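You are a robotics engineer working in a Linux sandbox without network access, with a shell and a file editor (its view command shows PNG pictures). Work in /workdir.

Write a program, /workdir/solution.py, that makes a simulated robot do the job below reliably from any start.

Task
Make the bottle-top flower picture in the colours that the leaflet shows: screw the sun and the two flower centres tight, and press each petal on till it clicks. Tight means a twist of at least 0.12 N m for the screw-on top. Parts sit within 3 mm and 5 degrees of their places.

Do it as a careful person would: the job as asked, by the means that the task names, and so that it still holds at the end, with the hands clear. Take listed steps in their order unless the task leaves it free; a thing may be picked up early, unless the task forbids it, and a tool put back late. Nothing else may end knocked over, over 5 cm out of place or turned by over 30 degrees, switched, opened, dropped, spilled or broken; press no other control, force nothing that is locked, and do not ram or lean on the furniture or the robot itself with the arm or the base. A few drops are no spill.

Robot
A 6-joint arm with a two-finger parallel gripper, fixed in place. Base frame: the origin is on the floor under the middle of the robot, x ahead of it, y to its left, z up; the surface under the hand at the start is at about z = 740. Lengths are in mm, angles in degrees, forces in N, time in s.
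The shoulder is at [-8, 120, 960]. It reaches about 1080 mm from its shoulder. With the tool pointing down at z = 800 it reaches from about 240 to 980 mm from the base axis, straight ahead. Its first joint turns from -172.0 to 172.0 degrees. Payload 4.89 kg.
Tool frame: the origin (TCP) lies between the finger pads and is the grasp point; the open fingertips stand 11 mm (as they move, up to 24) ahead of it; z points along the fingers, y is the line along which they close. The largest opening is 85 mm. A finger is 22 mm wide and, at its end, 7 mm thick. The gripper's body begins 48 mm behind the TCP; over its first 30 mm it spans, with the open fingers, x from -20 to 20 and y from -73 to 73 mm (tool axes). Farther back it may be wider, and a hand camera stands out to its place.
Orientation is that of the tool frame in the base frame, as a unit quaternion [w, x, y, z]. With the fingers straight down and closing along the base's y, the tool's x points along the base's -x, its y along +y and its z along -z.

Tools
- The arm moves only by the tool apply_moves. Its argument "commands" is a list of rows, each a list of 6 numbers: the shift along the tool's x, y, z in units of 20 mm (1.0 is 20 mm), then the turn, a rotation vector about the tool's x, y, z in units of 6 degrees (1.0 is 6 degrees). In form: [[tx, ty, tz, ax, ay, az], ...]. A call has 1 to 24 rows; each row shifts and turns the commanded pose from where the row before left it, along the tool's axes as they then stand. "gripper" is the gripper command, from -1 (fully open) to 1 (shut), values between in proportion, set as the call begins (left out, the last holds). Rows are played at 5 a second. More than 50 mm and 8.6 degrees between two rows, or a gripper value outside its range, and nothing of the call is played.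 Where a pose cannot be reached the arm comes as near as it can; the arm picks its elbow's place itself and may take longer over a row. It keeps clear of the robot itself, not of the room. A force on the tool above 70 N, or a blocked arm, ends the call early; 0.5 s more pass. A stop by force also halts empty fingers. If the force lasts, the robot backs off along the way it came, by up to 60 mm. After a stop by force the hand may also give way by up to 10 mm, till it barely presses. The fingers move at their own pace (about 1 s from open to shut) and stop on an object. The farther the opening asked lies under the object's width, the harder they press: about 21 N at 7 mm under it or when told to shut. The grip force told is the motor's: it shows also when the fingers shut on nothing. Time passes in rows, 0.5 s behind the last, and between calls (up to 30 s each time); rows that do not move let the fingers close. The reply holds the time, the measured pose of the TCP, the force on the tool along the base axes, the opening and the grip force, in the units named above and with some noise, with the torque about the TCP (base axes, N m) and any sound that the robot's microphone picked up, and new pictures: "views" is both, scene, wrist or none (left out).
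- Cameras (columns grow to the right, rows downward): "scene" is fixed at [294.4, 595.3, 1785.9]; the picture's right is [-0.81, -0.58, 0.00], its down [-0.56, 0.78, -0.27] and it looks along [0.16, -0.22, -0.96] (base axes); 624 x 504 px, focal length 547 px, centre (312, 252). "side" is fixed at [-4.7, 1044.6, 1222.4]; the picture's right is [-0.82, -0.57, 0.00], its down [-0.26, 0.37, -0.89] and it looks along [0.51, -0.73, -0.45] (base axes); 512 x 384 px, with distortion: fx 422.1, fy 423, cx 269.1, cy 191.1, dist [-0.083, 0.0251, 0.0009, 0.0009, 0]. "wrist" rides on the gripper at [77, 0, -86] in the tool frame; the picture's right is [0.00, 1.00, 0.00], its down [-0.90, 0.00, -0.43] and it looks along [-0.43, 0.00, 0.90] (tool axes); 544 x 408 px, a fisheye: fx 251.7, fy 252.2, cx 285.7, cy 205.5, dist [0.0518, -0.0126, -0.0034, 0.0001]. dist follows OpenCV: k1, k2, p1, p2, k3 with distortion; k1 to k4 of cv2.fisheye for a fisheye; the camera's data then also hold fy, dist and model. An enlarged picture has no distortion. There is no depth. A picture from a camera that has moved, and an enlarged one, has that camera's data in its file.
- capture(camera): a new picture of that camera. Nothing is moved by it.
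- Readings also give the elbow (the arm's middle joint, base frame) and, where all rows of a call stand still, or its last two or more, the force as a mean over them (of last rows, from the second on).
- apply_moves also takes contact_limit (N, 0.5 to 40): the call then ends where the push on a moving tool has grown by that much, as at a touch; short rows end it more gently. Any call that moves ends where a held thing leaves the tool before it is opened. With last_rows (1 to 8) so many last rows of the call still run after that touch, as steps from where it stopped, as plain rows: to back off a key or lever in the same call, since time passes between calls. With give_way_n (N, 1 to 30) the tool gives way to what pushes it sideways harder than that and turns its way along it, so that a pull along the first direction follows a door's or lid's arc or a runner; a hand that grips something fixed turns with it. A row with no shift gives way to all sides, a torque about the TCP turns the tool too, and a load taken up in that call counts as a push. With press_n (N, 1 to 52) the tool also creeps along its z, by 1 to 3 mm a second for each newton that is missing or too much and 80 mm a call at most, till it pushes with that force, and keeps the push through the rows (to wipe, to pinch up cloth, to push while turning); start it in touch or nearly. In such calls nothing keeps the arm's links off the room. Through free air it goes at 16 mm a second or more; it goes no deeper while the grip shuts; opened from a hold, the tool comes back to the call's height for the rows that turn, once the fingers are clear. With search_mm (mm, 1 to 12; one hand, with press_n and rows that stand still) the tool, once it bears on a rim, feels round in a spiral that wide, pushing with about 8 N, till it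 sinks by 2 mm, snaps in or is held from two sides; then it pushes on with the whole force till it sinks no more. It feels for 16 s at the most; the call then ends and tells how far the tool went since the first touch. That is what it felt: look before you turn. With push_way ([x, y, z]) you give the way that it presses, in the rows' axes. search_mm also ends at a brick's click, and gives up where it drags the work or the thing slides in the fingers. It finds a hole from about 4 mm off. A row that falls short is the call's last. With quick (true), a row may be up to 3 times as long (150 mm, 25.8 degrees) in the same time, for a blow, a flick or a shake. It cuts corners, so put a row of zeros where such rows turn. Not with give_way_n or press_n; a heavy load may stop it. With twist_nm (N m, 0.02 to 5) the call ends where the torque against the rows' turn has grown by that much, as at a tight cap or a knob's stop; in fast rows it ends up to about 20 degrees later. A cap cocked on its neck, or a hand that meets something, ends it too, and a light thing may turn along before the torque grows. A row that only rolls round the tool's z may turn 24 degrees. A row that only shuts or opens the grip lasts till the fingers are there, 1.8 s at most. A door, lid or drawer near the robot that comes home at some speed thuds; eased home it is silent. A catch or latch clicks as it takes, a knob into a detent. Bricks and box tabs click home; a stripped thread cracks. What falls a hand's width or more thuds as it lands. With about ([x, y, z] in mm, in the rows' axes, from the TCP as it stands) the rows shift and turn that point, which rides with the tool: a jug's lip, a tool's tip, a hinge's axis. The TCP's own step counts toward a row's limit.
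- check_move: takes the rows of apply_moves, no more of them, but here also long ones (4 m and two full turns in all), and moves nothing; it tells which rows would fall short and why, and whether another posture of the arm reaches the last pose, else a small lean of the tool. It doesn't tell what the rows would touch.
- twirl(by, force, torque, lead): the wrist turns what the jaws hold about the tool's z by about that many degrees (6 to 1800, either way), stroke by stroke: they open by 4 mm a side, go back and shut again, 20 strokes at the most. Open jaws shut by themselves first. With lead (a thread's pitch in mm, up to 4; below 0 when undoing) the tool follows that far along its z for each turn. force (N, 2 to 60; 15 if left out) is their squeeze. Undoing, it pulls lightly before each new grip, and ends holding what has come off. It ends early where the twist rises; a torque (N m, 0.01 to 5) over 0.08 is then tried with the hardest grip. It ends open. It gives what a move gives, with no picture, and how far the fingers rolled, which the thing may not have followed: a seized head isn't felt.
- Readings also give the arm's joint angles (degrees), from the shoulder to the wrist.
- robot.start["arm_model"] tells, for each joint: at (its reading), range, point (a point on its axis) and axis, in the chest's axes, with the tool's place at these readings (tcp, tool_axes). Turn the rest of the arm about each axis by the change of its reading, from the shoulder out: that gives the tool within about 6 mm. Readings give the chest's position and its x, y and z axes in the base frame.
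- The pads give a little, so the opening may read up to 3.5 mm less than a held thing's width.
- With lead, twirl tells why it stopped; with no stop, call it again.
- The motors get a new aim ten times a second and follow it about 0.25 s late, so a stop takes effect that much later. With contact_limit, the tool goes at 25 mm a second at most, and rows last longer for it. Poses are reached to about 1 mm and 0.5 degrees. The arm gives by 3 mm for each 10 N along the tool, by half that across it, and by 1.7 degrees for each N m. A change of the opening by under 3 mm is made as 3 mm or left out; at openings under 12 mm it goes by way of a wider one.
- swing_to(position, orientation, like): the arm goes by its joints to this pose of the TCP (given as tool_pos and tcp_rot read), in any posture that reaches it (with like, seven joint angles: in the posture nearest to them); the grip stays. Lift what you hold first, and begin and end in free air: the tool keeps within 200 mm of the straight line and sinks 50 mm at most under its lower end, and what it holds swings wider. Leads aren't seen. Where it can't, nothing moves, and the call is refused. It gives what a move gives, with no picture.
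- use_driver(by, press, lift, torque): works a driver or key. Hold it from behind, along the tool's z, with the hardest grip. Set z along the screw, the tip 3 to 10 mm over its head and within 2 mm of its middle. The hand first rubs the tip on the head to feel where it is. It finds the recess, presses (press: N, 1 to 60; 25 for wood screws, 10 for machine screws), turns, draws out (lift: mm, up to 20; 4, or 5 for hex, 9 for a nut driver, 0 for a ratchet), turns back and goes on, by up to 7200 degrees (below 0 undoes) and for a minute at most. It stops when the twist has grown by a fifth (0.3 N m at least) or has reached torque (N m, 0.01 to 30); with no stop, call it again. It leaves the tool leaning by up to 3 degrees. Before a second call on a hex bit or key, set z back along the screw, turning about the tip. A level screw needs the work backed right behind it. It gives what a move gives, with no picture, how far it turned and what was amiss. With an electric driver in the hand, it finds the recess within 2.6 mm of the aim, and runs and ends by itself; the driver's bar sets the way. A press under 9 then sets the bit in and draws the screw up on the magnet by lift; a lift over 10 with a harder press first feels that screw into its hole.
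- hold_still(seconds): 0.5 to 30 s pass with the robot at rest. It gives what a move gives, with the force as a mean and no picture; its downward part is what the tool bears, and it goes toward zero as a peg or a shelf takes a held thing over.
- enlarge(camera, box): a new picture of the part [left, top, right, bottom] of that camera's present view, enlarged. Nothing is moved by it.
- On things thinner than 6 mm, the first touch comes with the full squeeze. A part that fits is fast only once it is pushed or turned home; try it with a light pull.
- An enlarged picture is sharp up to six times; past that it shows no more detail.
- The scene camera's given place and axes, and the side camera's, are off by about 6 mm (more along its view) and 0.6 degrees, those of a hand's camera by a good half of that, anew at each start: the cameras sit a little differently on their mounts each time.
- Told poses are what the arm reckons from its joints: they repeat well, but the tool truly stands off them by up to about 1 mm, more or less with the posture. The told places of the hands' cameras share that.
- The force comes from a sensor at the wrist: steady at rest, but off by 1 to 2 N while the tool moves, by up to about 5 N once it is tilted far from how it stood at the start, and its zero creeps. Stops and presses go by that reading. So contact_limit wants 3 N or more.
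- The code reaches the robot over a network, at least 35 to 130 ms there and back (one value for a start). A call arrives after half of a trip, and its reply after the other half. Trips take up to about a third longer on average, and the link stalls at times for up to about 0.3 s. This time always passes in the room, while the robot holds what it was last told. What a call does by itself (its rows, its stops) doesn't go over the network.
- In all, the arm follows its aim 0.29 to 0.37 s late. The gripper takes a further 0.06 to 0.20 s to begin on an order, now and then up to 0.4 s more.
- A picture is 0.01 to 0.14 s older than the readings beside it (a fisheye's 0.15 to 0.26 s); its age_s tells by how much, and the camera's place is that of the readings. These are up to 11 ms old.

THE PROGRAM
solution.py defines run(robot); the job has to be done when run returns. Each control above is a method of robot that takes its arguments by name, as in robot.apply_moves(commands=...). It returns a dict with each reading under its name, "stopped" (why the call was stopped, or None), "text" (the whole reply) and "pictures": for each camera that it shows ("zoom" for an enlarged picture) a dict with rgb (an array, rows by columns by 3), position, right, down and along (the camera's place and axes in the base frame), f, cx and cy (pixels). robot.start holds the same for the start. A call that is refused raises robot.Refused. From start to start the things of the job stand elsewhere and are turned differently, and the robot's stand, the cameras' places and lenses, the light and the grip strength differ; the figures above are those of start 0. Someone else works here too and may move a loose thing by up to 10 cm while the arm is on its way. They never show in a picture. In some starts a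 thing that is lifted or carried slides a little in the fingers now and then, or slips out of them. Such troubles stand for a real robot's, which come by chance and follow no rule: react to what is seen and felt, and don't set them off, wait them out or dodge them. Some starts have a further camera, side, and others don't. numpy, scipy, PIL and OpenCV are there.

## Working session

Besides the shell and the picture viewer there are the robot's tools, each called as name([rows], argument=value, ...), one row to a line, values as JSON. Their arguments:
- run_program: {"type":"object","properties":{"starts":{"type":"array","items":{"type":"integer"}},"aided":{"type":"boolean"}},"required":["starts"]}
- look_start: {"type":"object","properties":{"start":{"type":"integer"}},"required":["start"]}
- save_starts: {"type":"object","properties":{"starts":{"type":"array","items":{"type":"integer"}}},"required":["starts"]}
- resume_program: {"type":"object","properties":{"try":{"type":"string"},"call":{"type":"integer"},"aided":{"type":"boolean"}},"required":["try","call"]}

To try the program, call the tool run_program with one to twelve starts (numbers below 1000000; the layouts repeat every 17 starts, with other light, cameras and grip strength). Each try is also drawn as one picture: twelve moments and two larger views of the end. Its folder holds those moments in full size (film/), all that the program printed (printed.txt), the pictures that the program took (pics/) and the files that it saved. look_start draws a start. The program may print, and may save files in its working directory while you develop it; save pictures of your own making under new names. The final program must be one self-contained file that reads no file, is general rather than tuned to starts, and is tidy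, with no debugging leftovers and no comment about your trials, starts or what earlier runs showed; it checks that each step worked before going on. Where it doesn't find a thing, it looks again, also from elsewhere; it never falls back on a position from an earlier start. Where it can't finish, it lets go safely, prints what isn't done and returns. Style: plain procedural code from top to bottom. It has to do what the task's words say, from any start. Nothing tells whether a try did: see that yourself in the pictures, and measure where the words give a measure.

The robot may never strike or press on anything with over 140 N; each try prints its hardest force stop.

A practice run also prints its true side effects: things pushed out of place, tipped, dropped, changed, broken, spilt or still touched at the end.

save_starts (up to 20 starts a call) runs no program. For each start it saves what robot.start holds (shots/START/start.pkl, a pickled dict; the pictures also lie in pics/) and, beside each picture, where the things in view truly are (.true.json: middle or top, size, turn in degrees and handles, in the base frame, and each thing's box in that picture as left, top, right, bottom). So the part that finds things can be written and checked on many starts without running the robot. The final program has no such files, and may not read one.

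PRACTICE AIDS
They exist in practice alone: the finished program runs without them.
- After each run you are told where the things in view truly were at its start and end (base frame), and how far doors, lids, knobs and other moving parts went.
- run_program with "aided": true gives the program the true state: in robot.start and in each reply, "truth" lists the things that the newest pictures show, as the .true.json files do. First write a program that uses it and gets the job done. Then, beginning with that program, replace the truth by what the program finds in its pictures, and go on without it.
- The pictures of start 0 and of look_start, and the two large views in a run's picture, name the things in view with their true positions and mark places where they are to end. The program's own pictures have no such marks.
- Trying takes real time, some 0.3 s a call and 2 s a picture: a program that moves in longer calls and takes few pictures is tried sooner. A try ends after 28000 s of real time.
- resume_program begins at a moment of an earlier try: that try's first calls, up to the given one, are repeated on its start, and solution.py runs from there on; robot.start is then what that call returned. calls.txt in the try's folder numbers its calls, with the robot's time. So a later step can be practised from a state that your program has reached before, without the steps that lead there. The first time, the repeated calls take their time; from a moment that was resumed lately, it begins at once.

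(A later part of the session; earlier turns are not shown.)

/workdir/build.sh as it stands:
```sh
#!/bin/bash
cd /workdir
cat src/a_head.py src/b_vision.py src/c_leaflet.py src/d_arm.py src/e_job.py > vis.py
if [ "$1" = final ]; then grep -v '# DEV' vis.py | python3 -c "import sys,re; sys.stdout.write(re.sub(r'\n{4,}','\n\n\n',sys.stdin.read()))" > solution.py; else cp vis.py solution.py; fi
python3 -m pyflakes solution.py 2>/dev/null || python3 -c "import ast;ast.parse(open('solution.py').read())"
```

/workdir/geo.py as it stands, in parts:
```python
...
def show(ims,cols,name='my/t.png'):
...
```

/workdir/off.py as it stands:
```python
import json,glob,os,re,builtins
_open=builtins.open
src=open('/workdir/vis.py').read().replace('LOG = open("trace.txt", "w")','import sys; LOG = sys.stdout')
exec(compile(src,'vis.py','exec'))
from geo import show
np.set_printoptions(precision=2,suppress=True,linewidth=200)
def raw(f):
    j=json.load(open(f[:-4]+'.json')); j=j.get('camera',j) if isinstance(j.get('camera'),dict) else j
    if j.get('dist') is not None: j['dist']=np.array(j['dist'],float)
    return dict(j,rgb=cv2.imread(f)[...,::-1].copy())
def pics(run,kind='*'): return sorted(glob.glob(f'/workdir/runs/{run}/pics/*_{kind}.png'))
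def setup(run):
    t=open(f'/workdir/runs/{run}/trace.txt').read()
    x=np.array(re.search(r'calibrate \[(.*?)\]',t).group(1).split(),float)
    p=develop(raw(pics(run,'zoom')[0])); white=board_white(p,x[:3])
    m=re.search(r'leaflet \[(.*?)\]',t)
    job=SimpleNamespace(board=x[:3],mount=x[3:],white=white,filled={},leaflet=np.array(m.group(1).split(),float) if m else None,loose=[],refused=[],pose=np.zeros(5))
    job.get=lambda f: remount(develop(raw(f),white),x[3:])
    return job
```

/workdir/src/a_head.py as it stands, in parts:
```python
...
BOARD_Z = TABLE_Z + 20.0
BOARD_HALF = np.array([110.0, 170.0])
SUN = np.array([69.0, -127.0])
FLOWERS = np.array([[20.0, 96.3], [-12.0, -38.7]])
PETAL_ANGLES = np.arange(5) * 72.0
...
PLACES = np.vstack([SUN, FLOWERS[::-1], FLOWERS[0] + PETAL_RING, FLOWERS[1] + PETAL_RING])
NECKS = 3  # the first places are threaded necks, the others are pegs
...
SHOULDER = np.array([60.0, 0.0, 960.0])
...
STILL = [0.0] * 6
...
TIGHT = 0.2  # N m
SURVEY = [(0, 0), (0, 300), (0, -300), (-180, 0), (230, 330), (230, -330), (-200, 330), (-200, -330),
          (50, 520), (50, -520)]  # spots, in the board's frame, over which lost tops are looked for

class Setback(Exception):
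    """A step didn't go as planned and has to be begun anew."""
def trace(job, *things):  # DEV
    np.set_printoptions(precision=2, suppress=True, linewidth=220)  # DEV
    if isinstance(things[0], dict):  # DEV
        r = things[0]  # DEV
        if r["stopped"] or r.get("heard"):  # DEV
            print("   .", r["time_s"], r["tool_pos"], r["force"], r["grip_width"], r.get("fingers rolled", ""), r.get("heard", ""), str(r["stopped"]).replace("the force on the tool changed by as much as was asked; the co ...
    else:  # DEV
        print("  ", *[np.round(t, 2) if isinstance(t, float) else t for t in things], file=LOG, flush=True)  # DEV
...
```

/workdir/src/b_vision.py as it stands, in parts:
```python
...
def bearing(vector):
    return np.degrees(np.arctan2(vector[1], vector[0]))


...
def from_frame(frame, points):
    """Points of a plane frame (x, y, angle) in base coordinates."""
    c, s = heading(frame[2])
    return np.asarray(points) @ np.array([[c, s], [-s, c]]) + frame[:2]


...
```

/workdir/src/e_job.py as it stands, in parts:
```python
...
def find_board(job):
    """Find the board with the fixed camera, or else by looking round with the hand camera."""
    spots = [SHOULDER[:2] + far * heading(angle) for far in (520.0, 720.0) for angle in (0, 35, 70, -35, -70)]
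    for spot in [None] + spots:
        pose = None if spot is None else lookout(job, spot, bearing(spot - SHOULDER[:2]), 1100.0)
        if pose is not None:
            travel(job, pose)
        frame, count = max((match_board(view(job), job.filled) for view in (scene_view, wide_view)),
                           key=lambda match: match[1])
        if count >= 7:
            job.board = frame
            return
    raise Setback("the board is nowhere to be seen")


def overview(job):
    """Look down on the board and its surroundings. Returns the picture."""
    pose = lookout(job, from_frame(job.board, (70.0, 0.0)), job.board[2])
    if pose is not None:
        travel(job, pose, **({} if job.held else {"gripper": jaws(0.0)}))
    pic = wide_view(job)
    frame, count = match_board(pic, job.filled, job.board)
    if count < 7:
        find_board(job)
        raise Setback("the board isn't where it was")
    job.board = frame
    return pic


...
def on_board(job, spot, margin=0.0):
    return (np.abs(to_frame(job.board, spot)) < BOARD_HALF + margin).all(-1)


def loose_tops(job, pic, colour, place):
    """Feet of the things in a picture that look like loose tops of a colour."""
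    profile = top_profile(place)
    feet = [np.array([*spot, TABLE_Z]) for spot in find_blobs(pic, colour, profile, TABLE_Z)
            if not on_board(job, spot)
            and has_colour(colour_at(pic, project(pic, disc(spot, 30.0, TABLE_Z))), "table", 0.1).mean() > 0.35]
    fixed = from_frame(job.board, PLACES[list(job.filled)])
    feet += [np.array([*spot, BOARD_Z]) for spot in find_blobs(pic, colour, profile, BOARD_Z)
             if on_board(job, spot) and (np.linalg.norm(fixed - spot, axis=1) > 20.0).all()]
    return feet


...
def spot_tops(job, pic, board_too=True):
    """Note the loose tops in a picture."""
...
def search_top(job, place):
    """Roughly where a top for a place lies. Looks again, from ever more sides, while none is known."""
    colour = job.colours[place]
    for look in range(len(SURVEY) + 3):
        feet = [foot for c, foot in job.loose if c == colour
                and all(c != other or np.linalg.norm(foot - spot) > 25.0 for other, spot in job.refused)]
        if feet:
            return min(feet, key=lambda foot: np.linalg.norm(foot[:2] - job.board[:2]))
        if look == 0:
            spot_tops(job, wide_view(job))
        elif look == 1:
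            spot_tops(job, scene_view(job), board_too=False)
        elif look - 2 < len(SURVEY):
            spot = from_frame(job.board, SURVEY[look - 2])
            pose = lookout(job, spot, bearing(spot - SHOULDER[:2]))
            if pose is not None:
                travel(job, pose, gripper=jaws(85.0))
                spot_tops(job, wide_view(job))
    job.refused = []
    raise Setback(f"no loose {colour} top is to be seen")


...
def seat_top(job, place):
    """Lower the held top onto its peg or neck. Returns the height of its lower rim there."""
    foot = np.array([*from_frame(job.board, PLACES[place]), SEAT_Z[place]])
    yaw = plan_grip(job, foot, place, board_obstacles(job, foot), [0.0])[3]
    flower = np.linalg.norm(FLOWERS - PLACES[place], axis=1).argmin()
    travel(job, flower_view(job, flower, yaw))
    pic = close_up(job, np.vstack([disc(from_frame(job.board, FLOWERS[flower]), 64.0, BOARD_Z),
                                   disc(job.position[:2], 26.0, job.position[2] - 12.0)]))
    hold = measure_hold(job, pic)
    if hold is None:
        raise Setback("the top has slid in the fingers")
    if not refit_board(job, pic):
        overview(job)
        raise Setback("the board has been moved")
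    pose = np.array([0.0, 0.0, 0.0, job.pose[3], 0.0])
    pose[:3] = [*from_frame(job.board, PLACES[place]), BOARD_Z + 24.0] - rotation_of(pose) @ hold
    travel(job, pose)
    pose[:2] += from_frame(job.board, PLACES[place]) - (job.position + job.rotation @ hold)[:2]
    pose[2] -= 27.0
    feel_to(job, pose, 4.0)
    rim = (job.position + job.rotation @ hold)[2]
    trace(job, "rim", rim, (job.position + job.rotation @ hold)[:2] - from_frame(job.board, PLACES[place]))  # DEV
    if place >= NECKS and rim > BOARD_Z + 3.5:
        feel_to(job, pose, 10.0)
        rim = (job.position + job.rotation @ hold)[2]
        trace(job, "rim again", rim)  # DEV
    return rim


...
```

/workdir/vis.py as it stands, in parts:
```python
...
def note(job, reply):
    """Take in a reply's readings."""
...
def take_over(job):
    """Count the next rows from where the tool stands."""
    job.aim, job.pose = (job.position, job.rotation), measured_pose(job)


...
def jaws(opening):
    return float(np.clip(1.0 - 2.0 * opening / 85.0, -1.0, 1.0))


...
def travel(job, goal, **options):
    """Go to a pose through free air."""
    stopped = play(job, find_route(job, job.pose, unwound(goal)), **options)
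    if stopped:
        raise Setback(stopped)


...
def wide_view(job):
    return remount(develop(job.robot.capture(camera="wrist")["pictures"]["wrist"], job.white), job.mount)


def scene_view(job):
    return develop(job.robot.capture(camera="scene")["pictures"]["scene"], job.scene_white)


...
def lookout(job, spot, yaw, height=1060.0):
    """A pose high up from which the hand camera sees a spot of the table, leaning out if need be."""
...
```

```bash
cd /workdir && python3 - <<'E'
s=open('src/a_head.py').read()
s=s.replace("[69.0, -127.0]","[68.2, -127.0]").replace("[20.0, 96.3]","[20.1, 96.5]")
s=s.replace('''SURVEY = [(0, 0), (0, 300), (0, -300), (-180, 0), (230, 330), (230, -330), (-200, 330), (-200, -330),
          (50, 520), (50, -520)]''','''SURVEY = [(-130, 0), (0, 300), (0, -300), (230, 330), (230, -330), (-200, 330), (-200, -330), (70, 0),
          (50, 520), (50, -520)]''')
open('src/a_head.py','w').write(s)
s=open('src/e_job.py').read()
s=s.replace('''    fixed = from_frame(job.board, PLACES[list(job.filled)])
''','''    fixed = from_frame(job.board, PLACES[list(job.filled)])
''')
s=s.replace('''             if on_board(job, spot) and (np.linalg.norm(fixed - spot, axis=1) > 20.0).all()]
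    return feet
''','''             if on_board(job, spot) and (np.linalg.norm(fixed - spot, axis=1) > 20.0).all()]
    return [foot for foot in feet if np.linalg.norm(pic["position"] - foot) < 2.6 * (pic["position"] - foot)[2]]
''')
old=s[s.index("    for look in range(len(SURVEY) + 3):"):s.index("    job.refused = []\n    raise Setback(f\"no loose")]
new='''    for look in ["here", *SURVEY, "scene", None]:
        feet = [foot for c, foot in job.loose if c == colour
                and all(c != other or np.linalg.norm(foot - spot) > 25.0 for other, spot in job.refused)]
        if feet:
            return min(feet, key=lambda foot: np.linalg.norm(foot[:2] - job.board[:2]))
        if look == "here":
            spot_tops(job, wide_view(job))
        elif look == "scene":
            spot_tops(job, scene_view(job), board_too=False)
        elif look:
            spot = from_frame(job.board, look)
            pose = lookout(job, spot, bearing(spot - SHOULDER[:2]))
            if pose is not None:
                travel(job, pose, gripper=jaws(85.0))
                spot_tops(job, wide_view(job))
'''
s=s.replace(old,new)
s=s.replace('''def overview(job):
    """Look down on the board and its surroundings. Returns the picture."""
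    pose = lookout(job, from_frame(job.board, (70.0, 0.0)), job.board[2])
    if pose is not None:
        travel(job, pose, **({} if job.held else {"gripper": jaws(0.0)}))
''','''def overview(job):
    """Look down on the board and its surroundings. Returns the picture."""
    pose = lookout(job, from_frame(job.board, (-70.0, 0.0)), job.board[2])
    if pose is not None:
        travel(job, pose)
''')
s=s.replace('''    job.board = frame
    return pic
''','''    job.board = frame
    spot_tops(job, pic)
    return pic
''')
old=s[s.index("    if place >= NECKS and rim > BOARD_Z + 3.5:"):s.index("    return rim\n")]
new='''    if rim > BOARD_Z + (10.0 if place < NECKS else 3.5):
        note(job, job.robot.apply_moves(commands=[STILL] * 2, press_n=8, search_mm=3))
        trace(job, "search", job.position)  # DEV
        note(job, job.robot.apply_moves(commands=[STILL] * 3, press_n=1))
        take_over(job)
        rim = (job.position + job.rotation @ hold)[2]
        trace(job, "rim again", rim, (job.position + job.rotation @ hold)[:2] - from_frame(job.board, PLACES[place]))  # DEV
'''
s=s.replace(old,new)
open('src/e_job.py','w').write(s)
E
./build.sh; cat > rep.sh <<'E'
#!/bin/bash
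# short report of runs with a given number
for d in /workdir/runs/$1_start*; do echo "## $(basename $d)"; grep -E -B${2:-2} "SETBACK|rim again" $d/trace.txt | cut -c1-190 | head -${3:-30}; done
E
chmod +x rep.sh
```

```text
(no output)
```

run_program(starts=[0,2,4,15])

```text
start 0: the program ran to its end; ended at 595 s after 291 calls; force stops 0; side effects: none; picture: runs/015_start0/film.png
truly, at the start (base frame, mm): screw-on top middle [426.0, 464.0, 747.0], turned -129.0 degrees; screw-on top middle [679.0, 110.0, 747.0], turned -82.0 degrees; screw-on top middle [601.0, -73.0, 747.0], turned -69.0 degrees; press-on top middle [706.0, 591.0, 746.0], turned -96.0 degrees; press-on top middle [533.0, 126.0, 746.0], turned 108.0 degrees; press-on top middle [654.0, 637.0, 746.0], turned -175.0 degrees; press-on top middle [393.0, 550.0, 746.0], turned -69.0 degrees; press-on top middle [625.0, 78.0, 746.0], turned -167.0 degrees; press-on top middle [759.0, 636.0, 746.0], turned 19.0 degrees; press-on top middle [407.0, 184.0, 746.0], turned 14.0 degrees; press-on top middle [475.0, 63.0, 746.0], turned -1.0 degrees; press-on top middle [329.0, 681.0, 746.0], turned -138.0 degrees; press-on top middle [405.0, 661.0, 746.0], turned 83.0 degrees; picture board middle [598.0, 350.0, 757.0], turned -90.0 degrees
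truly, at the end (base frame, mm): screw-on top middle [617.0, 444.0, 770.0], turned 30.0 degrees; screw-on top middle [585.0, 309.0, 770.0], turned 77.0 degrees; screw-on top middle [665.0, 221.0, 770.0], turned 144.0 degrees; press-on top middle [659.0, 444.0, 766.0], turned -64.0 degrees; press-on top middle [630.0, 484.0, 766.0], turned 141.0 degrees; press-on top middle [583.0, 419.0, 766.0], turned 155.0 degrees; press-on top middle [583.0, 469.0, 766.0], turned -111.0 degrees; press-on top middle [630.0, 404.0, 766.0], turned 166.0 degrees; press-on top middle [551.0, 334.0, 766.0], turned -18.0 degrees; press-on top middle [598.0, 349.0, 766.0], turned 38.0 degrees; press-on top middle [627.0, 309.0, 766.0], turned 38.0 degrees; press-on top middle [551.0, 284.0, 766.0], turned 171.0 degrees; press-on top middle [598.0, 269.0, 766.0], turned 101.0 degrees; picture board middle [597.0, 349.0, 757.0], turned -90.0 degrees; flower picture leaflet middle [849.0, 368.0, 873.0], turned -87.0 degrees
The leaflet shows: orange, white, yellow, purple, pink, purple, purple, pink, red, blue, red, red, blue
filled {0: 'orange', 1: 'white', 2: 'yellow', 3: 'purple', 4: 'pink', 5: 'purple', 6: 'purple', 7: 'pink', 8: 'red', 9: 'blue', 10: 'red', 11: 'red', 12: 'blue'}

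start 2: the program ran to its end; ended at 599 s after 298 calls; force stops 0; side effects: none; picture: runs/015_start2/film.png
truly, at the start (base frame, mm): screw-on top middle [708.0, 638.0, 747.0], turned 1.0 degrees; screw-on top middle [493.0, 313.0, 747.0], turned 139.0 degrees; screw-on top middle [512.0, -12.0, 747.0], turned 96.0 degrees; press-on top middle [471.0, 601.0, 746.0], turned -103.0 degrees; press-on top middle [776.0, -45.0, 746.0], turned 178.0 degrees; press-on top middle [780.0, 667.0, 746.0], turned -144.0 degrees; press-on top middle [524.0, 399.0, 746.0], turned -149.0 degrees; press-on top middle [737.0, 51.0, 746.0], turned -131.0 degrees; press-on top middle [808.0, 599.0, 746.0], turned -161.0 degrees; press-on top middle [900.0, 40.0, 746.0], turned 5.0 degrees; press-on top middle [596.0, 37.0, 746.0], turned -50.0 degrees; press-on top middle [632.0, 614.0, 746.0], turned -65.0 degrees; press-on top middle [539.0, 453.0, 746.0], turned -103.0 degrees; picture board middle [698.0, 350.0, 757.0], turned -90.0 degrees
truly, at the end (base frame, mm): screw-on top middle [716.0, 443.0, 770.0], turned 151.0 degrees; screw-on top middle [683.0, 308.0, 770.0], turned -41.0 degrees; screw-on top middle [762.0, 220.0, 770.0], turned -53.0 degrees; press-on top middle [682.0, 468.0, 766.0], turned -144.0 degrees; press-on top middle [728.0, 403.0, 766.0], turned 159.0 degrees; press-on top middle [682.0, 419.0, 766.0], turned -180.0 degrees; press-on top middle [758.0, 443.0, 766.0], turned -145.0 degrees; press-on top middle [729.0, 483.0, 766.0], turned -92.0 degrees; press-on top middle [649.0, 333.0, 766.0], turned 166.0 degrees; press-on top middle [695.0, 268.0, 766.0], turned -22.0 degrees; press-on top middle [648.0,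 284.0, 766.0], turned -35.0 degrees; press-on top middle [725.0, 308.0, 766.0], turned -71.0 degrees; press-on top middle [696.0, 348.0, 766.0], turned -101.0 degrees; picture board middle [695.0, 348.0, 757.0], turned -90.0 degrees; flower picture leaflet middle [979.0, 345.0, 873.0], turned -91.0 degrees
The leaflet shows: orange, white, yellow, purple, pink, purple, purple, pink, red, blue, red, red, blue
filled {0: 'orange', 1: 'white', 2: 'yellow', 3: 'purple', 4: 'pink', 5: 'purple', 6: 'purple', 7: 'pink', 8: 'red', 9: 'blue', 10: 'red', 11: 'red', 12: 'blue'}

start 4: the program ran to its end; ended at 568 s after 270 calls; force stops 0; side effects: plaque petal9 is still touched; picture: runs/015_start4/film.png
truly, at the start (base frame, mm): screw-on top middle [488.0, 637.0, 747.0], turned -21.0 degrees; screw-on top middle [875.0, 52.0, 747.0], turned 96.0 degrees; screw-on top middle [683.0, 97.0, 747.0], turned 9.0 degrees; press-on top middle [428.0, 437.0, 746.0], turned 112.0 degrees; press-on top middle [585.0, 21.0, 746.0], turned 91.0 degrees; press-on top middle [728.0, 608.0, 746.0], turned -176.0 degrees; press-on top middle [496.0, 570.0, 746.0], turned 49.0 degrees; press-on top middle [605.0, 81.0, 746.0], turned -20.0 degrees; press-on top middle [570.0, 578.0, 746.0], turned 166.0 degrees; press-on top middle [698.0, -68.0, 746.0], turned 13.0 degrees; press-on top middle [721.0, 14.0, 746.0], turned 121.0 degrees; press-on top middle [600.0, 641.0, 746.0], turned 32.0 degrees; press-on top middle [888.0, 609.0, 746.0], turned -22.0 degrees
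truly, at the end (base frame, mm): screw-on top middle [669.0, 445.0, 770.0], turned 138.0 degrees; screw-on top middle [633.0, 311.0, 770.0], turned -82.0 degrees; screw-on top middle [710.0, 220.0, 770.0], turned -156.0 degrees; press-on top middle [710.0, 443.0, 766.0], turned 106.0 degrees; press-on top middle [680.0, 404.0, 766.0], turned 66.0 degrees; press-on top middle [634.0, 421.0, 766.0], turned 157.0 degrees; press-on top middle [635.0, 470.0, 766.0], turned 7.0 degrees; press-on top middle [683.0, 484.0, 766.0], turned 19.0 degrees; press-on top middle [674.0, 309.0, 766.0], turned 157.0 degrees; press-on top middle [647.0, 350.0, 766.0], turned 64.0 degrees; press-on top middle [598.0, 287.0, 766.0], turned 133.0 degrees; press-on top middle [599.0, 336.0, 766.0], turned -7.0 degrees; press-on top middle [569.0, 352.0, 1038.0], turned -27.0 degrees; picture board middle [646.0, 350.0, 757.0], turned -92.0 degrees; flower picture leaflet middle [912.0, 345.0, 873.0], turned -86.0 degrees
The leaflet shows: orange, white, yellow, purple, pink, purple, purple, pink, red, blue, red, red, blue
Setback: no room to set the top down
Setback: no room to set the top down
Setback: no room to set the top down
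Setback: no room to set the top down
Setback: no room to set the top down
Setback: no room to set the top down
Setback: no room to set the top down
Setback: no room to set the top down
filled {0: 'orange', 1: 'white', 2: 'yellow', 3: 'purple', 4: 'pink', 5: 'purple', 6: 'purple', 7: 'pink', 8: 'red', 9: 'blue', 10: 'red', 11: 'red'}

start 15: the program ran to its end; ended at 613 s after 285 calls; force stops 0; side effects: none; picture: runs/015_start15/film.png
truly, at the start (base frame, mm): screw-on top middle [842.0, 637.0, 747.0], turned 132.0 degrees; screw-on top middle [554.0, 68.0, 747.0], turned 103.0 degrees; screw-on top middle [704.0, 43.0, 747.0], turned 174.0 degrees; press-on top middle [437.0, 614.0, 746.0], turned 130.0 degrees; press-on top middle [629.0, 62.0, 746.0], turned 12.0 degrees; press-on top middle [389.0, 404.0, 746.0], turned -143.0 degrees; press-on top middle [416.0, 549.0, 746.0], turned 46.0 degrees; press-on top middle [530.0, -2.0, 746.0], turned -31.0 degrees; press-on top middle [575.0, 581.0, 746.0], turned -78.0 degrees; press-on top middle [411.0, 184.0, 746.0], turned -109.0 degrees; press-on top middle [425.0, 274.0, 746.0], turned 40.0 degrees; press-on top middle [663.0, 582.0, 746.0], turned 160.0 degrees; press-on top middle [509.0, 562.0, 746.0], turned 31.0 degrees; picture board middle [598.0, 350.0, 757.0], turned -90.0 degrees; flower picture leaflet middle [832.0, 351.0, 873.0], turned -91.0 degrees
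truly, at the end (base frame, mm): screw-on top middle [619.0, 444.0, 770.0], turned -73.0 degrees; screw-on top middle [584.0, 310.0, 770.0], turned 139.0 degrees; screw-on top middle [662.0, 220.0, 770.0], turned 8.0 degrees; press-on top middle [585.0, 421.0, 766.0], turned 87.0 degrees; press-on top middle [633.0, 484.0, 766.0], turned 50.0 degrees; press-on top middle [661.0, 443.0, 766.0], turned -149.0 degrees; press-on top middle [586.0, 470.0, 766.0], turned 4.0 degrees; press-on top middle [631.0, 404.0, 766.0], turned -48.0 degrees; press-on top middle [551.0, 336.0, 766.0], turned -114.0 degrees; press-on top middle [596.0, 270.0, 766.0], turned -148.0 degrees; press-on top middle [626.0, 309.0, 766.0], turned 52.0 degrees; press-on top middle [549.0, 286.0, 766.0], turned 134.0 degrees; press-on top middle [598.0, 350.0, 766.0], turned 25.0 degrees; picture board middle [597.0, 350.0, 757.0], turned -91.0 degrees; flower picture leaflet middle [832.0, 351.0, 873.0], turned -91.0 degrees
The leaflet shows: orange, white, yellow, purple, pink, purple, purple, pink, red, blue, red, red, blue
filled {0: 'orange', 1: 'white', 2: 'yellow', 3: 'purple', 4: 'pink', 5: 'purple', 6: 'purple', 7: 'pink', 8: 'red', 9: 'blue', 10: 'red', 11: 'red', 12: 'blue'}
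```

```bash
cd /workdir; sed -n '/== place 12/,$p' runs/015_start4/trace.txt | cut -c1-170 | head -8; head -2 runs/015_start4/trace.txt; for s in 0 2 15; do grep -E "grip .*\] [0-9]+ \[" runs/015_start$s/trace.txt | grep -v -E " 0\. *\] [0-9]" ; done; cat runs/015_start*/trace.txt | grep -E "rim " | awk '{print $2}' | sort -n | tr '\n' ' '; python3 - <<'E'
from off import *
z=pics('015_start4','zoom')[-2:]+pics('015_start15','zoom')[5:9]
show([raw(f)['rgb'][::2,::2] for f in z],6)
E
```

```text
   == place 12
   top blue [888.4  609.73] [-0.08 -0.06] [1.]
   grip [877.81 610.28 766.75  -3.   -45.  ] 14 [-6.77]
   top blue [888.22 610.19] [-0.18  0.47] [0.65]
   SETBACK no room to set the top down [820.4  614.08 824.24  -3.   -45.  ]
   SETBACK no room to set the top down [812.7  614.49 831.94  -3.   -45.  ]
   SETBACK no room to set the top down [812.7  614.49 831.94  -3.   -45.  ]
   SETBACK no room to set the top down [812.7  614.49 831.94  -3.   -45.  ]
   calibrate [647.34 349.77   0.18   0.91   0.86   5.06   0.03  -0.24   0.2 ] [10  5  5  5]
   leaflet [812.36 344.29   4.38]
   grip [756.05 637.91 768.03 -18.   -15.  ] 0 [25.4]
   grip [777.92 664.84 768.03  33.   -15.  ] 0 [39.98]
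   grip [807.31 598.14 767.43  30.    -9.  ] 0 [40.69]
   grip [832.39 639.39 767.88  -6.   -36.  ] 0 [12.1]
again again again 758.9 761.01 761.1 761.1 761.2 761.2 761.2 761.2 761.2 761.21 761.3 761.3 761.3 761.3 761.4 761.4 761.4 761.4 761.4 761.4 761.4 761.4 761.5 761.5 761.6 761.6 761.6 761.6 761.6 761.61 761.61 761.7 761.7 761.7 762.8 763.0 766.1 766.1 766.3 766.3 766.31 766.4 766.6 766.6 766.6 766.6 766.6 766.6 767.5 767.5 767.7 
```

View /workdir/my/t.png

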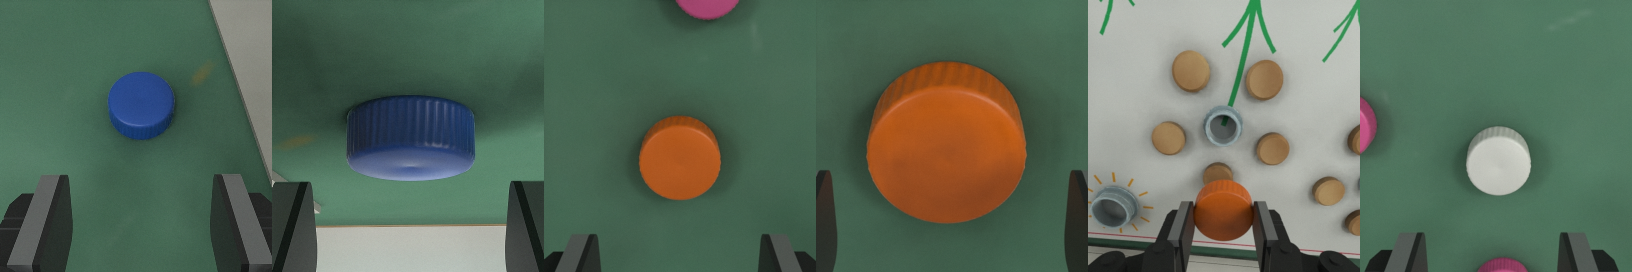

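```bash
cd /workdir && grep -h -B7 -A3 "rim again" runs/015_start*/trace.txt | cut -c1-150; grep -h -B4 -A3 -E "rim (758.9|762.8|763.0)" runs/015_start*/trace.txt | cut -c1-150
```

```text
   top purple [393.73 550.33] [ 0.23 -0.22] [1.]
   hold [ 0.08 -0.06 28.3 ] [-0.05  0.32] [1.]
   board [-0.29  0.53  0.03] [0.  0.  1.  0.8 1.  1.  1.  1.  0.  0.5 0.  0.  0. ]
   . 325.5 [583.9, 471.3, 795.8] [0.3, -0.2, 0.1] 29.7   stopped in row 6: touch
   rim 767.5 [0.59 0.57]
   . 331.4 [583.0, 469.1, 789.7] [0.5, 0.5, 1.4] 29.7   stopped in row 2: it sank and bears again, or is held from two sides; the commanded pose is no
   search [583.  469.1 789.7]
   rim again 761.41 [-0.2  -1.29]
   . 338.4 [583.2, 471.1, 797.9] [0.0, 0.2, 1.3] 0.0   stopped in row 5: touch
   face 773.9
   . 343.8 [583.2, 471.1, 796.2] [-8.4, -2.6, 31.8] 0.0  snap None
--
   top blue [404.92 661.71] [ 0.19 -0.  ] [1.]
   hold [ 0.34 -0.16 27.2 ] [ 1.05 -0.43] [1.]
   board [ 0.2  -0.18 -0.04] [0.  0.9 0.1 0.1 0.  0.  0.2 0.5 1.  0.8 1.  0.8 1. ]
   . 571.9 [598.9, 272.0, 794.9] [0.1, 0.6, -0.3] 30.0   stopped in row 6: touch
   rim 767.7 [0.38 0.09]
   . 578.3 [598.5, 270.1, 788.5] [0.0, 0.8, 0.9] 30.0   stopped in row 2: it sank and bears again, or is held from two sides; the commanded pose is no
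   search [598.5 270.1 788.5]
   rim again 761.19 [-0.1 -1.3]
   . 585.2 [598.7, 270.2, 797.8] [0.2, 0.6, 1.8] 0.0   stopped in row 5: touch
   face 773.8
   . 588.6 [598.9, 270.7, 796.1] [-5.5, -0.6, 23.6] 0.0  snap None
--
   top purple [471.59 600.59] [0.28 0.08] [1.]
   hold [-1.14  0.05 27.3 ] [-1.02 -0.23] [1.]
   board [-0.11  0.11  0.01] [0.  0.  1.  0.8 1.  1.  1.  1.  0.  0.5 0.  0.  0. ]
   . 344.0 [684.1, 469.0, 794.8] [-0.7, -1.2, 0.7] 30.0   stopped in row 6: touch
   rim 767.5 [ 0.58 -0.53]
   . 350.8 [681.6, 468.0, 788.8] [-2.2, -2.2, 2.1] 30.0   stopped in row 2: it sank and bears again, or is held from two sides; the commanded pose is 
   search [681.6 468.  788.8]
   rim again 761.51 [-1.66 -1.25]
   . 357.7 [684.1, 469.2, 797.4] [0.1, -0.9, 2.2] 0.0   stopped in row 6: touch
   face 773.4
   . 359.4 [684.1, 469.1, 795.9] [-4.5, -3.6, 15.0] 0.0  snap None
   top pink [626.08  79.  ] [ 0.05 -0.26] [1.]
   hold [-0.12 -0.43 28.  ] [-0.04  0.16] [1.]
   board [ 0.22 -0.5  -0.04] [0.  0.  1.  1.  1.  1.  1.  1.  0.6 1.  0.  0.  0. ]
   . 394.8 [630.5, 405.6, 791.0] [-0.7, -0.2, 0.0] 29.7   stopped in row 7: touch
   rim 763.0 [0.07 0.27]
   . 400.6 [630.6, 405.4, 798.0] [0.1, -0.1, 1.0] 0.0   stopped in row 5: touch
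   face 774.0
   . 403.9 [630.4, 405.6, 796.3] [-6.4, -3.1, 24.1] 0.0  snap None
--
   top blue [539.35 452.51] [0.1  0.28] [1.]
   hold [ 0.04 -0.47 26.7 ] [-0.14 -0.24] [0.92]
   board [ 0.63  0.3  -0.01] [0.3 0.9 0.5 0.2 0.1 0.1 0.8 0.6 1.  1.  1.  1.  1. ]
   . 473.2 [696.5, 348.7, 785.6] [-0.5, -1.2, 1.9] 29.7   stopped in row 7: touch
   rim 758.9 [0.06 0.19]
   . 479.0 [696.4, 348.7, 797.2] [-0.6, -0.6, 1.3] 0.0   stopped in row 6: touch
   face 773.2
   . 482.4 [696.1, 348.7, 795.7] [-6.7, -3.3, 25.3] 0.0  snap None
--
   top blue [697.15 -66.65] [ 0.14 -0.18] [1.]
   hold [-0.15 -0.51 27.  ] [-0.78  0.98] [1.]
   board [ 0.15 -0.4  -0.07] [0.1 1.  0.6 0.1 0.1 0.2 0.8 0.5 1.  1.  1.  1.  1. ]
   . 455.7 [646.0, 349.8, 789.8] [-0.7, 0.7, -0.3] 30.0   stopped in row 7: touch
   rim 762.8 [0.17 0.04]
   . 461.9 [646.2, 350.8, 797.7] [-0.5, 0.7, 0.7] 0.0   stopped in row 6: touch
   face 773.7
   . 465.4 [645.9, 350.8, 796.4] [-6.5, -1.9, 23.9] 0.0  snap None
```

```bash
cd /workdir && cat build.sh && wc -l src/*.py && cat src/a_head.py src/b_vision.py
```

```text
#!/bin/bash
cd /workdir
cat src/a_head.py src/b_vision.py src/c_leaflet.py src/d_arm.py src/e_job.py > vis.py
if [ "$1" = final ]; then grep -v '# DEV' vis.py | python3 -c "import sys,re; sys.stdout.write(re.sub(r'\n{4,}','\n\n\n',sys.stdin.read()))" > solution.py; else cp vis.py solution.py; fi
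python3 -m pyflakes solution.py 2>/dev/null || python3 -c "import ast;ast.parse(open('solution.py').read())"
   74 src/a_head.py
  246 src/b_vision.py
   65 src/c_leaflet.py
  216 src/d_arm.py
  412 src/e_job.py
 1013 total
"""Make the bottle-top flower picture that the leaflet shows.

The program finds the board, calibrates the hand camera on its pegs and reads the colours off
the leaflet. It then screws on the sun and the flower centres and presses on the petals, in the
leaflet's order. Lengths are in mm, angles in degrees, forces in N.
"""
import itertools
from types import SimpleNamespace

import cv2
import numpy as np
from scipy.optimize import least_squares
from scipy.spatial.transform import Rotation

# The kit. The board's frame has its origin in the middle, x towards the sky and y to the left.
TABLE_Z = 740.0
BOARD_Z = TABLE_Z + 20.0
BOARD_HALF = np.array([110.0, 170.0])
SUN = np.array([68.2, -127.0])
FLOWERS = np.array([[20.1, 96.5], [-12.0, -38.7]])
PETAL_ANGLES = np.arange(5) * 72.0
PETAL_RING = 42.0 * np.c_[np.cos(np.radians(PETAL_ANGLES)), np.sin(np.radians(PETAL_ANGLES))]
PLACES = np.vstack([SUN, FLOWERS[::-1], FLOWERS[0] + PETAL_RING, FLOWERS[1] + PETAL_RING])
NECKS = 3  # the first places are threaded necks, the others are pegs
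PEG_PROFILE = [(12.3, 0.0), (12.3, 7.3), (10.6, 9.0)]  # (radius, height)
TOP_RADIUS = [19.0] + [15.0] * 12
TOP_HEIGHT = [15.0] * NECKS + [12.0] * 10
SEAT_Z = [BOARD_Z + 2.0] * NECKS + [BOARD_Z] * 10  # lower rim of a top that is home
LEAFLET_HALF_WIDTH, LEAFLET_HEIGHT, LEAFLET_DEPTH, LEAFLET_LEAN = 210.0, 265.0, 193.0, 27.0

# Colours after white balance: hue from, hue to, saturation from, saturation to.
COLOURS = {
    "red": (346, 370, 0.42, 1.0), "orange": (11, 31, 0.63, 1.0), "yellow": (39, 58, 0.5, 1.0),
    "blue": (208, 238, 0.38, 1.0), "purple": (243, 280, 0.36, 1.0), "pink": (312, 345, 0.3, 0.85),
    "white": (0, 360, 0.0, 0.13), "wood": (23, 40, 0.26, 0.63), "table": (125, 168, 0.17, 0.48),
}
TOP_COLOURS = ["orange", "white", "yellow", "pink", "purple", "blue", "red"]

# The arm. HAND lists balls (x, y, z, radius) in the tool's frame that enclose fingers, body and camera.
SHOULDER = np.array([60.0, 0.0, 960.0])
ARM_REACH, ROLL_LIMIT, BASE_RADIUS = (150.0, 812.0), 166.0, 100.0
WRIST_ASIDE, WRIST_LINK, TOOL_LENGTH = 134.0, 100.0, 242.0
FINGER_LENGTH, FINGER_HALF_WIDTH, FINGER_THICKNESS = 24.0, 11.0, 8.0
FINGER_BALLS = 10
HAND = np.array([(0, side * y, z, r) for side in (1, -1)
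                 for y, z, r in ((20, 12, 14), (24, -10, 15), (37, -29, 17), (45, -51, 17), (53, -73, 17))]
                + [(0, 0, -60, 30), (0, 0, -100, 40), (0, 0, -140, 42), (0, 0, -180, 42), (0, 0, -242, 52),
                   (0, 0, -275, 50), (84, 0, -100, 27), (55, 0, -130, 25), (-36, 0, -120, 24)], float)
STILL = [0.0] * 6

# The way of working.
PITCHES = np.arange(-60.0, 61.0, 3.0)  # leans of the tool that are tried for a grip
TIP_RISE = [7.0] * NECKS + [3.0] * 10  # how far a held top stands out under the fingertips
PLAY = 5.0  # room between an open finger and its top
APPROACH = 80.0
VIEW_Z = BOARD_Z + 75.0
TIGHT = 0.2  # N m
SURVEY = [(-130, 0), (0, 300), (0, -300), (230, 330), (230, -330), (-200, 330), (-200, -330), (70, 0),
          (50, 520), (50, -520)]  # spots, in the board's frame, over which lost tops are looked for


class Setback(Exception):
    """A step didn't go as planned and has to be begun anew."""


def trace(job, *things):  # DEV
    np.set_printoptions(precision=2, suppress=True, linewidth=220)  # DEV
    if isinstance(things[0], dict):  # DEV
        r = things[0]  # DEV
        if r["stopped"] or r.get("heard"):  # DEV
            print("   .", r["time_s"], r["tool_pos"], r["force"], r["grip_width"], r.get("fingers rolled", ""), r.get("heard", ""), str(r["stopped"]).replace("the force on the tool changed by as much as was asked; the commanded pose now lies on the row's line, as far along as the tool got", "touch")[:200], file=LOG, flush=True)  # DEV
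    else:  # DEV
        print("  ", *[np.round(t, 2) if isinstance(t, float) else t for t in things], file=LOG, flush=True)  # DEV
LOG = open("trace.txt", "w")  # DEV


# ---------------------------------------------------------------- geometry and cameras

def turn(vector):
    return Rotation.from_rotvec(vector, degrees=True).as_matrix()


def heading(angle):
    return np.array([np.cos(np.radians(angle)), np.sin(np.radians(angle))])


def bearing(vector):
    return np.degrees(np.arctan2(vector[1], vector[0]))


def wrap(angle):
    return (angle + 180.0) % 360.0 - 180.0


def from_frame(frame, points):
    """Points of a plane frame (x, y, angle) in base coordinates."""
    c, s = heading(frame[2])
    return np.asarray(points) @ np.array([[c, s], [-s, c]]) + frame[:2]


def to_frame(frame, points):
    c, s = heading(frame[2])
    return (np.asarray(points) - frame[:2]) @ np.array([[c, -s], [s, c]])


def at_height(points, z):
    points = np.asarray(points, float)
    return np.concatenate([points, np.broadcast_to(z, points.shape[:-1])[..., None]], -1)


def project(pic, points):
    q = (np.asarray(points, float) - pic["position"]) @ pic["axes"]
    x, y, z, d = q[..., 0], q[..., 1], q[..., 2], pic.get("dist")
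    if pic.get("model") == "fisheye":
        r = np.hypot(x, y) + 1e-9
        t = np.arctan2(r, z)
        scale = t * np.polyval([d[3], d[2], d[1], d[0], 1.0], t * t) / r
        a, b = x * scale, y * scale
    else:
        a, b = x / np.maximum(z, 1e-3), y / np.maximum(z, 1e-3)
        if d is not None:
            r2 = np.minimum(a * a + b * b, 2.0)
            k = np.polyval([d[4], d[1], d[0], 1.0], r2)
            a, b = (a * k + 2 * d[2] * a * b + d[3] * (r2 + 2 * a * a),
                    b * k + 2 * d[3] * a * b + d[2] * (r2 + 2 * b * b))
    return np.stack([pic["f"] * a + pic["cx"], pic.get("fy", pic["f"]) * b + pic["cy"]], -1) - 0.5


def on_plane(pic, pixels, z):
    """Where the rays through some pixels meet the level plane at height z."""
    lens = np.array([[pic["f"], 0, pic["cx"]], [0, pic.get("fy", pic["f"]), pic["cy"]], [0, 0, 1.0]])
    undo = cv2.fisheye.undistortPoints if pic.get("model") == "fisheye" else cv2.undistortPoints
    flat = undo(np.asarray(pixels, float).reshape(-1, 1, 2) + 0.5, lens, pic.get("dist"))[:, 0]
    rays = at_height(flat, 1.0) @ pic["axes"].T
    return (pic["position"] + rays * (z - pic["position"][2]) / np.minimum(rays[:, 2:], -1e-3))[:, :2]


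def remount(pic, offset):
    """The picture with its camera shifted and turned along its own axes."""
    return dict(pic, position=pic["position"] + pic["axes"] @ offset[:3], axes=pic["axes"] @ turn(offset[3:6]))


def sample(image, pixels):
    grid = np.clip(pixels, -10, 5000).astype(np.float32).reshape(-1, pixels.shape[-2], 2)
    values = cv2.remap(image, grid[..., 0], grid[..., 1], cv2.INTER_LINEAR)
    return values.reshape(pixels.shape[:-1] + image.shape[2:])


def inside(pic, pixels, margin=2.0):
    height, width = pic["rgb"].shape[:2]
    return ((pixels >= margin) & (pixels <= np.array([width, height]) - 1 - margin)).all(-1)


# ---------------------------------------------------------------- colours and round things

def guess_white(rgb):
    """The colour of the bright, nearly grey parts of a picture."""
    pixels = cv2.blur(rgb, (3, 3)).reshape(-1, 3).astype(float)
    greys = pixels[(np.ptp(pixels, axis=1) < 0.25 * pixels.max(1)) & (pixels.max(1) < 250)]
    if len(greys) < 500:
        return np.full(3, 200.0)
    return np.median(greys[greys.sum(1) >= np.percentile(greys.sum(1), 70)], axis=0)


def develop(raw, white=None):
    """Add the camera's axes and white-balanced colour planes to a picture."""
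    white = guess_white(raw["rgb"]) if white is None else white
    rgb = cv2.GaussianBlur((raw["rgb"] / white).astype(np.float32), (0, 0), 0.8)
    logs = 1.5 * np.log(rgb + 0.35)
    shade = logs.mean(2, keepdims=True)
    u, _, v = np.linalg.svd(np.array([raw["right"], raw["down"], raw["along"]], float).T)
    return dict(raw, position=np.array(raw["position"], float), axes=u @ v,
                hsv=cv2.cvtColor(rgb, cv2.COLOR_RGB2HSV), tones=np.dstack([logs - shade, shade]))


def has_colour(hsv, colour, darkest=0.2):
    low, high, palest, deepest = COLOURS[colour]
    return (((hsv[..., 0] - low) % 360 <= high - low) & (hsv[..., 1] >= palest) & (hsv[..., 1] <= deepest)
            & (hsv[..., 2] > darkest))


def colour_at(pic, pixels):
    """Hue, saturation and value at the nearest pixels; black outside the picture."""
    height, width = pic["rgb"].shape[:2]
    index = np.clip(np.round(pixels), 0, [width - 1, height - 1]).astype(int)
    return pic["hsv"][index[..., 1], index[..., 0]] * inside(pic, pixels, 0)[..., None]


RING = np.array([heading(a) for a in np.arange(0, 360, 4.0)])
NORMALS = np.array([heading(a) for a in np.arange(0, 360, 7.5)])


def top_profile(place):
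    radius, height = TOP_RADIUS[place], TOP_HEIGHT[place]
    return [(radius - 0.1, 0.0), (radius - 0.3, height - 1.6), (radius - 1.2, height)]


def solid(profile, foot, rotation=np.eye(3)):
    """Points on the rims of a round solid that stands on the point foot."""
    return np.vstack([at_height(r * RING, h) for r, h in profile]) @ rotation.T + foot


def find_blobs(pic, colour, profile, z):
    """Places of patches that have the colour and about the size of a solid standing at height z."""
    mask = has_colour(pic["hsv"], colour, 0.55 if colour == "white" else 0.2).astype(np.uint8)
    mask = cv2.morphologyEx(mask, cv2.MORPH_OPEN, np.ones((3, 3), np.uint8))
    found = []
    for contour in cv2.findContours(mask, cv2.RETR_LIST, cv2.CHAIN_APPROX_NONE)[0]:
        if len(contour) < 14 or cv2.contourArea(contour, oriented=True) > 0:
            continue
        hull = cv2.convexHull(contour)
        flat = on_plane(pic, hull[:, 0], z + profile[-1][1] / 2)
        middle, reach = cv2.minEnclosingCircle(flat.astype(np.float32))
        if not 0.6 * profile[0][0] < reach < 2.2 * profile[0][0]:
            continue
        outline = project(pic, solid(profile, [*middle, z])).astype(np.float32)
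        expected = cv2.contourArea(cv2.convexHull(outline))
        area = cv2.contourArea(contour) + 0.5 * len(contour)
        if 0.55 * expected < area < 1.4 * expected:
            found.append(np.array(middle))
    return found


def find_edges(pic, points, colour, reach):
    """Look for the outline of a coloured solid within reach (mm) of where its points project.

    Returns the outermost point, the edge's distance and whether it was seen, for each of NORMALS.
    """
    pixels = project(pic, points)
    outermost = (pixels @ NORMALS.T).argmax(0)
    width = max(reach * pic["f"] / np.linalg.norm(points.mean(0) - pic["position"]), 3.0)
    steps = np.arange(-width - 1.5, width + 1.51, 0.5)
    lines = pixels[outermost, None] + steps[None, :, None] * NORMALS[:, None]
    across = NORMALS[:, None, ::-1] * [-1, 1]
    tones = np.mean([sample(pic["tones"], lines + k * across) for k in (-1.5, 0, 1.5)], axis=0)
    change = (tones[:, 4:] - tones[:, :-4]) * [1, 1, 1, 0.8 if colour == "white" else 0.6]
    strength = np.linalg.norm(change, axis=2)
    before, peak, after = strength[:, :-2], strength[:, 1:-1], strength[:, 2:]
    own = np.any([has_colour(colour_at(pic, lines[:, 3:-3] - k * NORMALS[:, None]), colour, 0.1)
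                  for k in (2, 4, 7)], axis=0)
    score = peak * (own & (peak >= before) & (peak >= after)) * np.exp(-0.5 * (steps[3:-3] / width) ** 2)
    place = steps[3:-3] + 0.25 * (after - before) / np.maximum(2 * peak - before - after, 1e-6)
    best = np.arange(len(NORMALS)), score.argmax(1)
    seen = (score[best] > 0.025) & inside(pic, lines[:, 0]) & inside(pic, lines[:, -1])
    return outermost, (pixels[outermost] * NORMALS).sum(1) + np.where(seen, place[best], 0.0), seen


def fit_outlines(model, start, spread, reaches=(3.0, 1.5, 1.0)):
    """Fit a model's parameters to the outlines in its pictures.

    model(parameters) lists (picture, points, colour), and spread is how far each parameter may
    be from its start. Returns the parameters and, for each solid, the share of its outline that fits.
    """
    def misfits(x, edges):
        return [((project(pic, points[index]) * NORMALS).sum(1) - distance)
                * np.linalg.norm(points[0] - pic["position"]) / pic["f"]
                for (pic, points, _), (index, distance, _) in zip(model(x), edges)]

    def residuals(x, edges, scale):
        kept = np.concatenate([m[seen] for m, (_, _, seen) in zip(misfits(x, edges), edges)]) / scale
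        return np.r_[np.sign(kept) * np.sqrt(np.log1p(kept ** 2)), 3.0 * (x - start) / spread]

    x = start = np.array(start, float)
    for reach in reaches:
        edges = [find_edges(pic, points, colour, reach) for pic, points, colour in model(x)]
        x = least_squares(residuals, x, args=(edges, 0.3 * reach), max_nfev=12).x
    return x, np.array([np.mean(seen & (np.abs(m) < 0.7)) for m, (_, _, seen) in zip(misfits(x, edges), edges)])


# ---------------------------------------------------------------- the board

def board_features(filled):
    """(place, colour, profile, height) of what stands on the board; filled maps places to colours."""
    return [(p, filled[p], top_profile(p), SEAT_Z[p]) if p in filled else (p, "wood", PEG_PROFILE, BOARD_Z)
            for p in range(len(PLACES)) if p >= NECKS or p in filled]


def board_solids(pic, board, filled):
    spots = from_frame(board, PLACES)
    return [(pic, solid(profile, [*spots[p], z]), colour) for p, colour, profile, z in board_features(filled)]


def match_board(pic, filled, expected=None):
    """The board's frame that explains most pegs and tops in a picture, and how many it explains."""
    features = board_features(filled)
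    model = PLACES[[f[0] for f in features]]
    blobs = {colour: (profile, z) for _, colour, profile, z in features}
    blobs = [(colour, spot) for colour, kind in blobs.items() for spot in find_blobs(pic, colour, *kind)]
    if len(blobs) < 3:
        return None, 0
    spots = np.array([spot for _, spot in blobs])
    alike = np.array([[f[1] == colour for colour, _ in blobs] for f in features])
    best, best_score = (None, 0), 0.0
    for (a, i), (b, j) in itertools.combinations(np.argwhere(alike), 2):
        length = np.linalg.norm(model[b] - model[a])
        if a == b or abs(np.linalg.norm(spots[j] - spots[i]) - length) > 5.0:
            continue
        frame = np.array([0, 0, wrap(bearing(spots[j] - spots[i]) - bearing(model[b] - model[a]))])
        frame[:2] = (spots[i] + spots[j]) / 2 - from_frame(frame, (model[a] + model[b]) / 2)
        gaps = np.linalg.norm(from_frame(frame, model)[:, None] - spots, axis=2)
        gaps = np.where(alike, gaps, 99.0).min(1)
        score = np.sum(np.maximum(0, 1 - (gaps / 8.0) ** 2))
        if expected is not None and board_shift(frame, expected) < 12.0:
            score += 0.9
        if score > best_score:
            best, best_score = (frame, int(np.sum(gaps < 6.0))), score
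    return best


def board_shift(one, other):
    return np.linalg.norm(from_frame(one, PLACES) - from_frame(other, PLACES), axis=1).max()


def board_white(pic, board):
    """The colour of the board's blank parts."""
    blank = from_frame(board, [(x, y) for x in range(-90, 91, 10) for y in range(-150, 151, 10)])
    pixels = project(pic, at_height(blank, BOARD_Z))
    pixels = pixels[inside(pic, pixels)]
    pixels = pixels[has_colour(colour_at(pic, pixels), "white", 0.6)]
    return np.median(sample(pic["rgb"], pixels), axis=0) if len(pixels) > 40 else guess_white(pic["rgb"])
```

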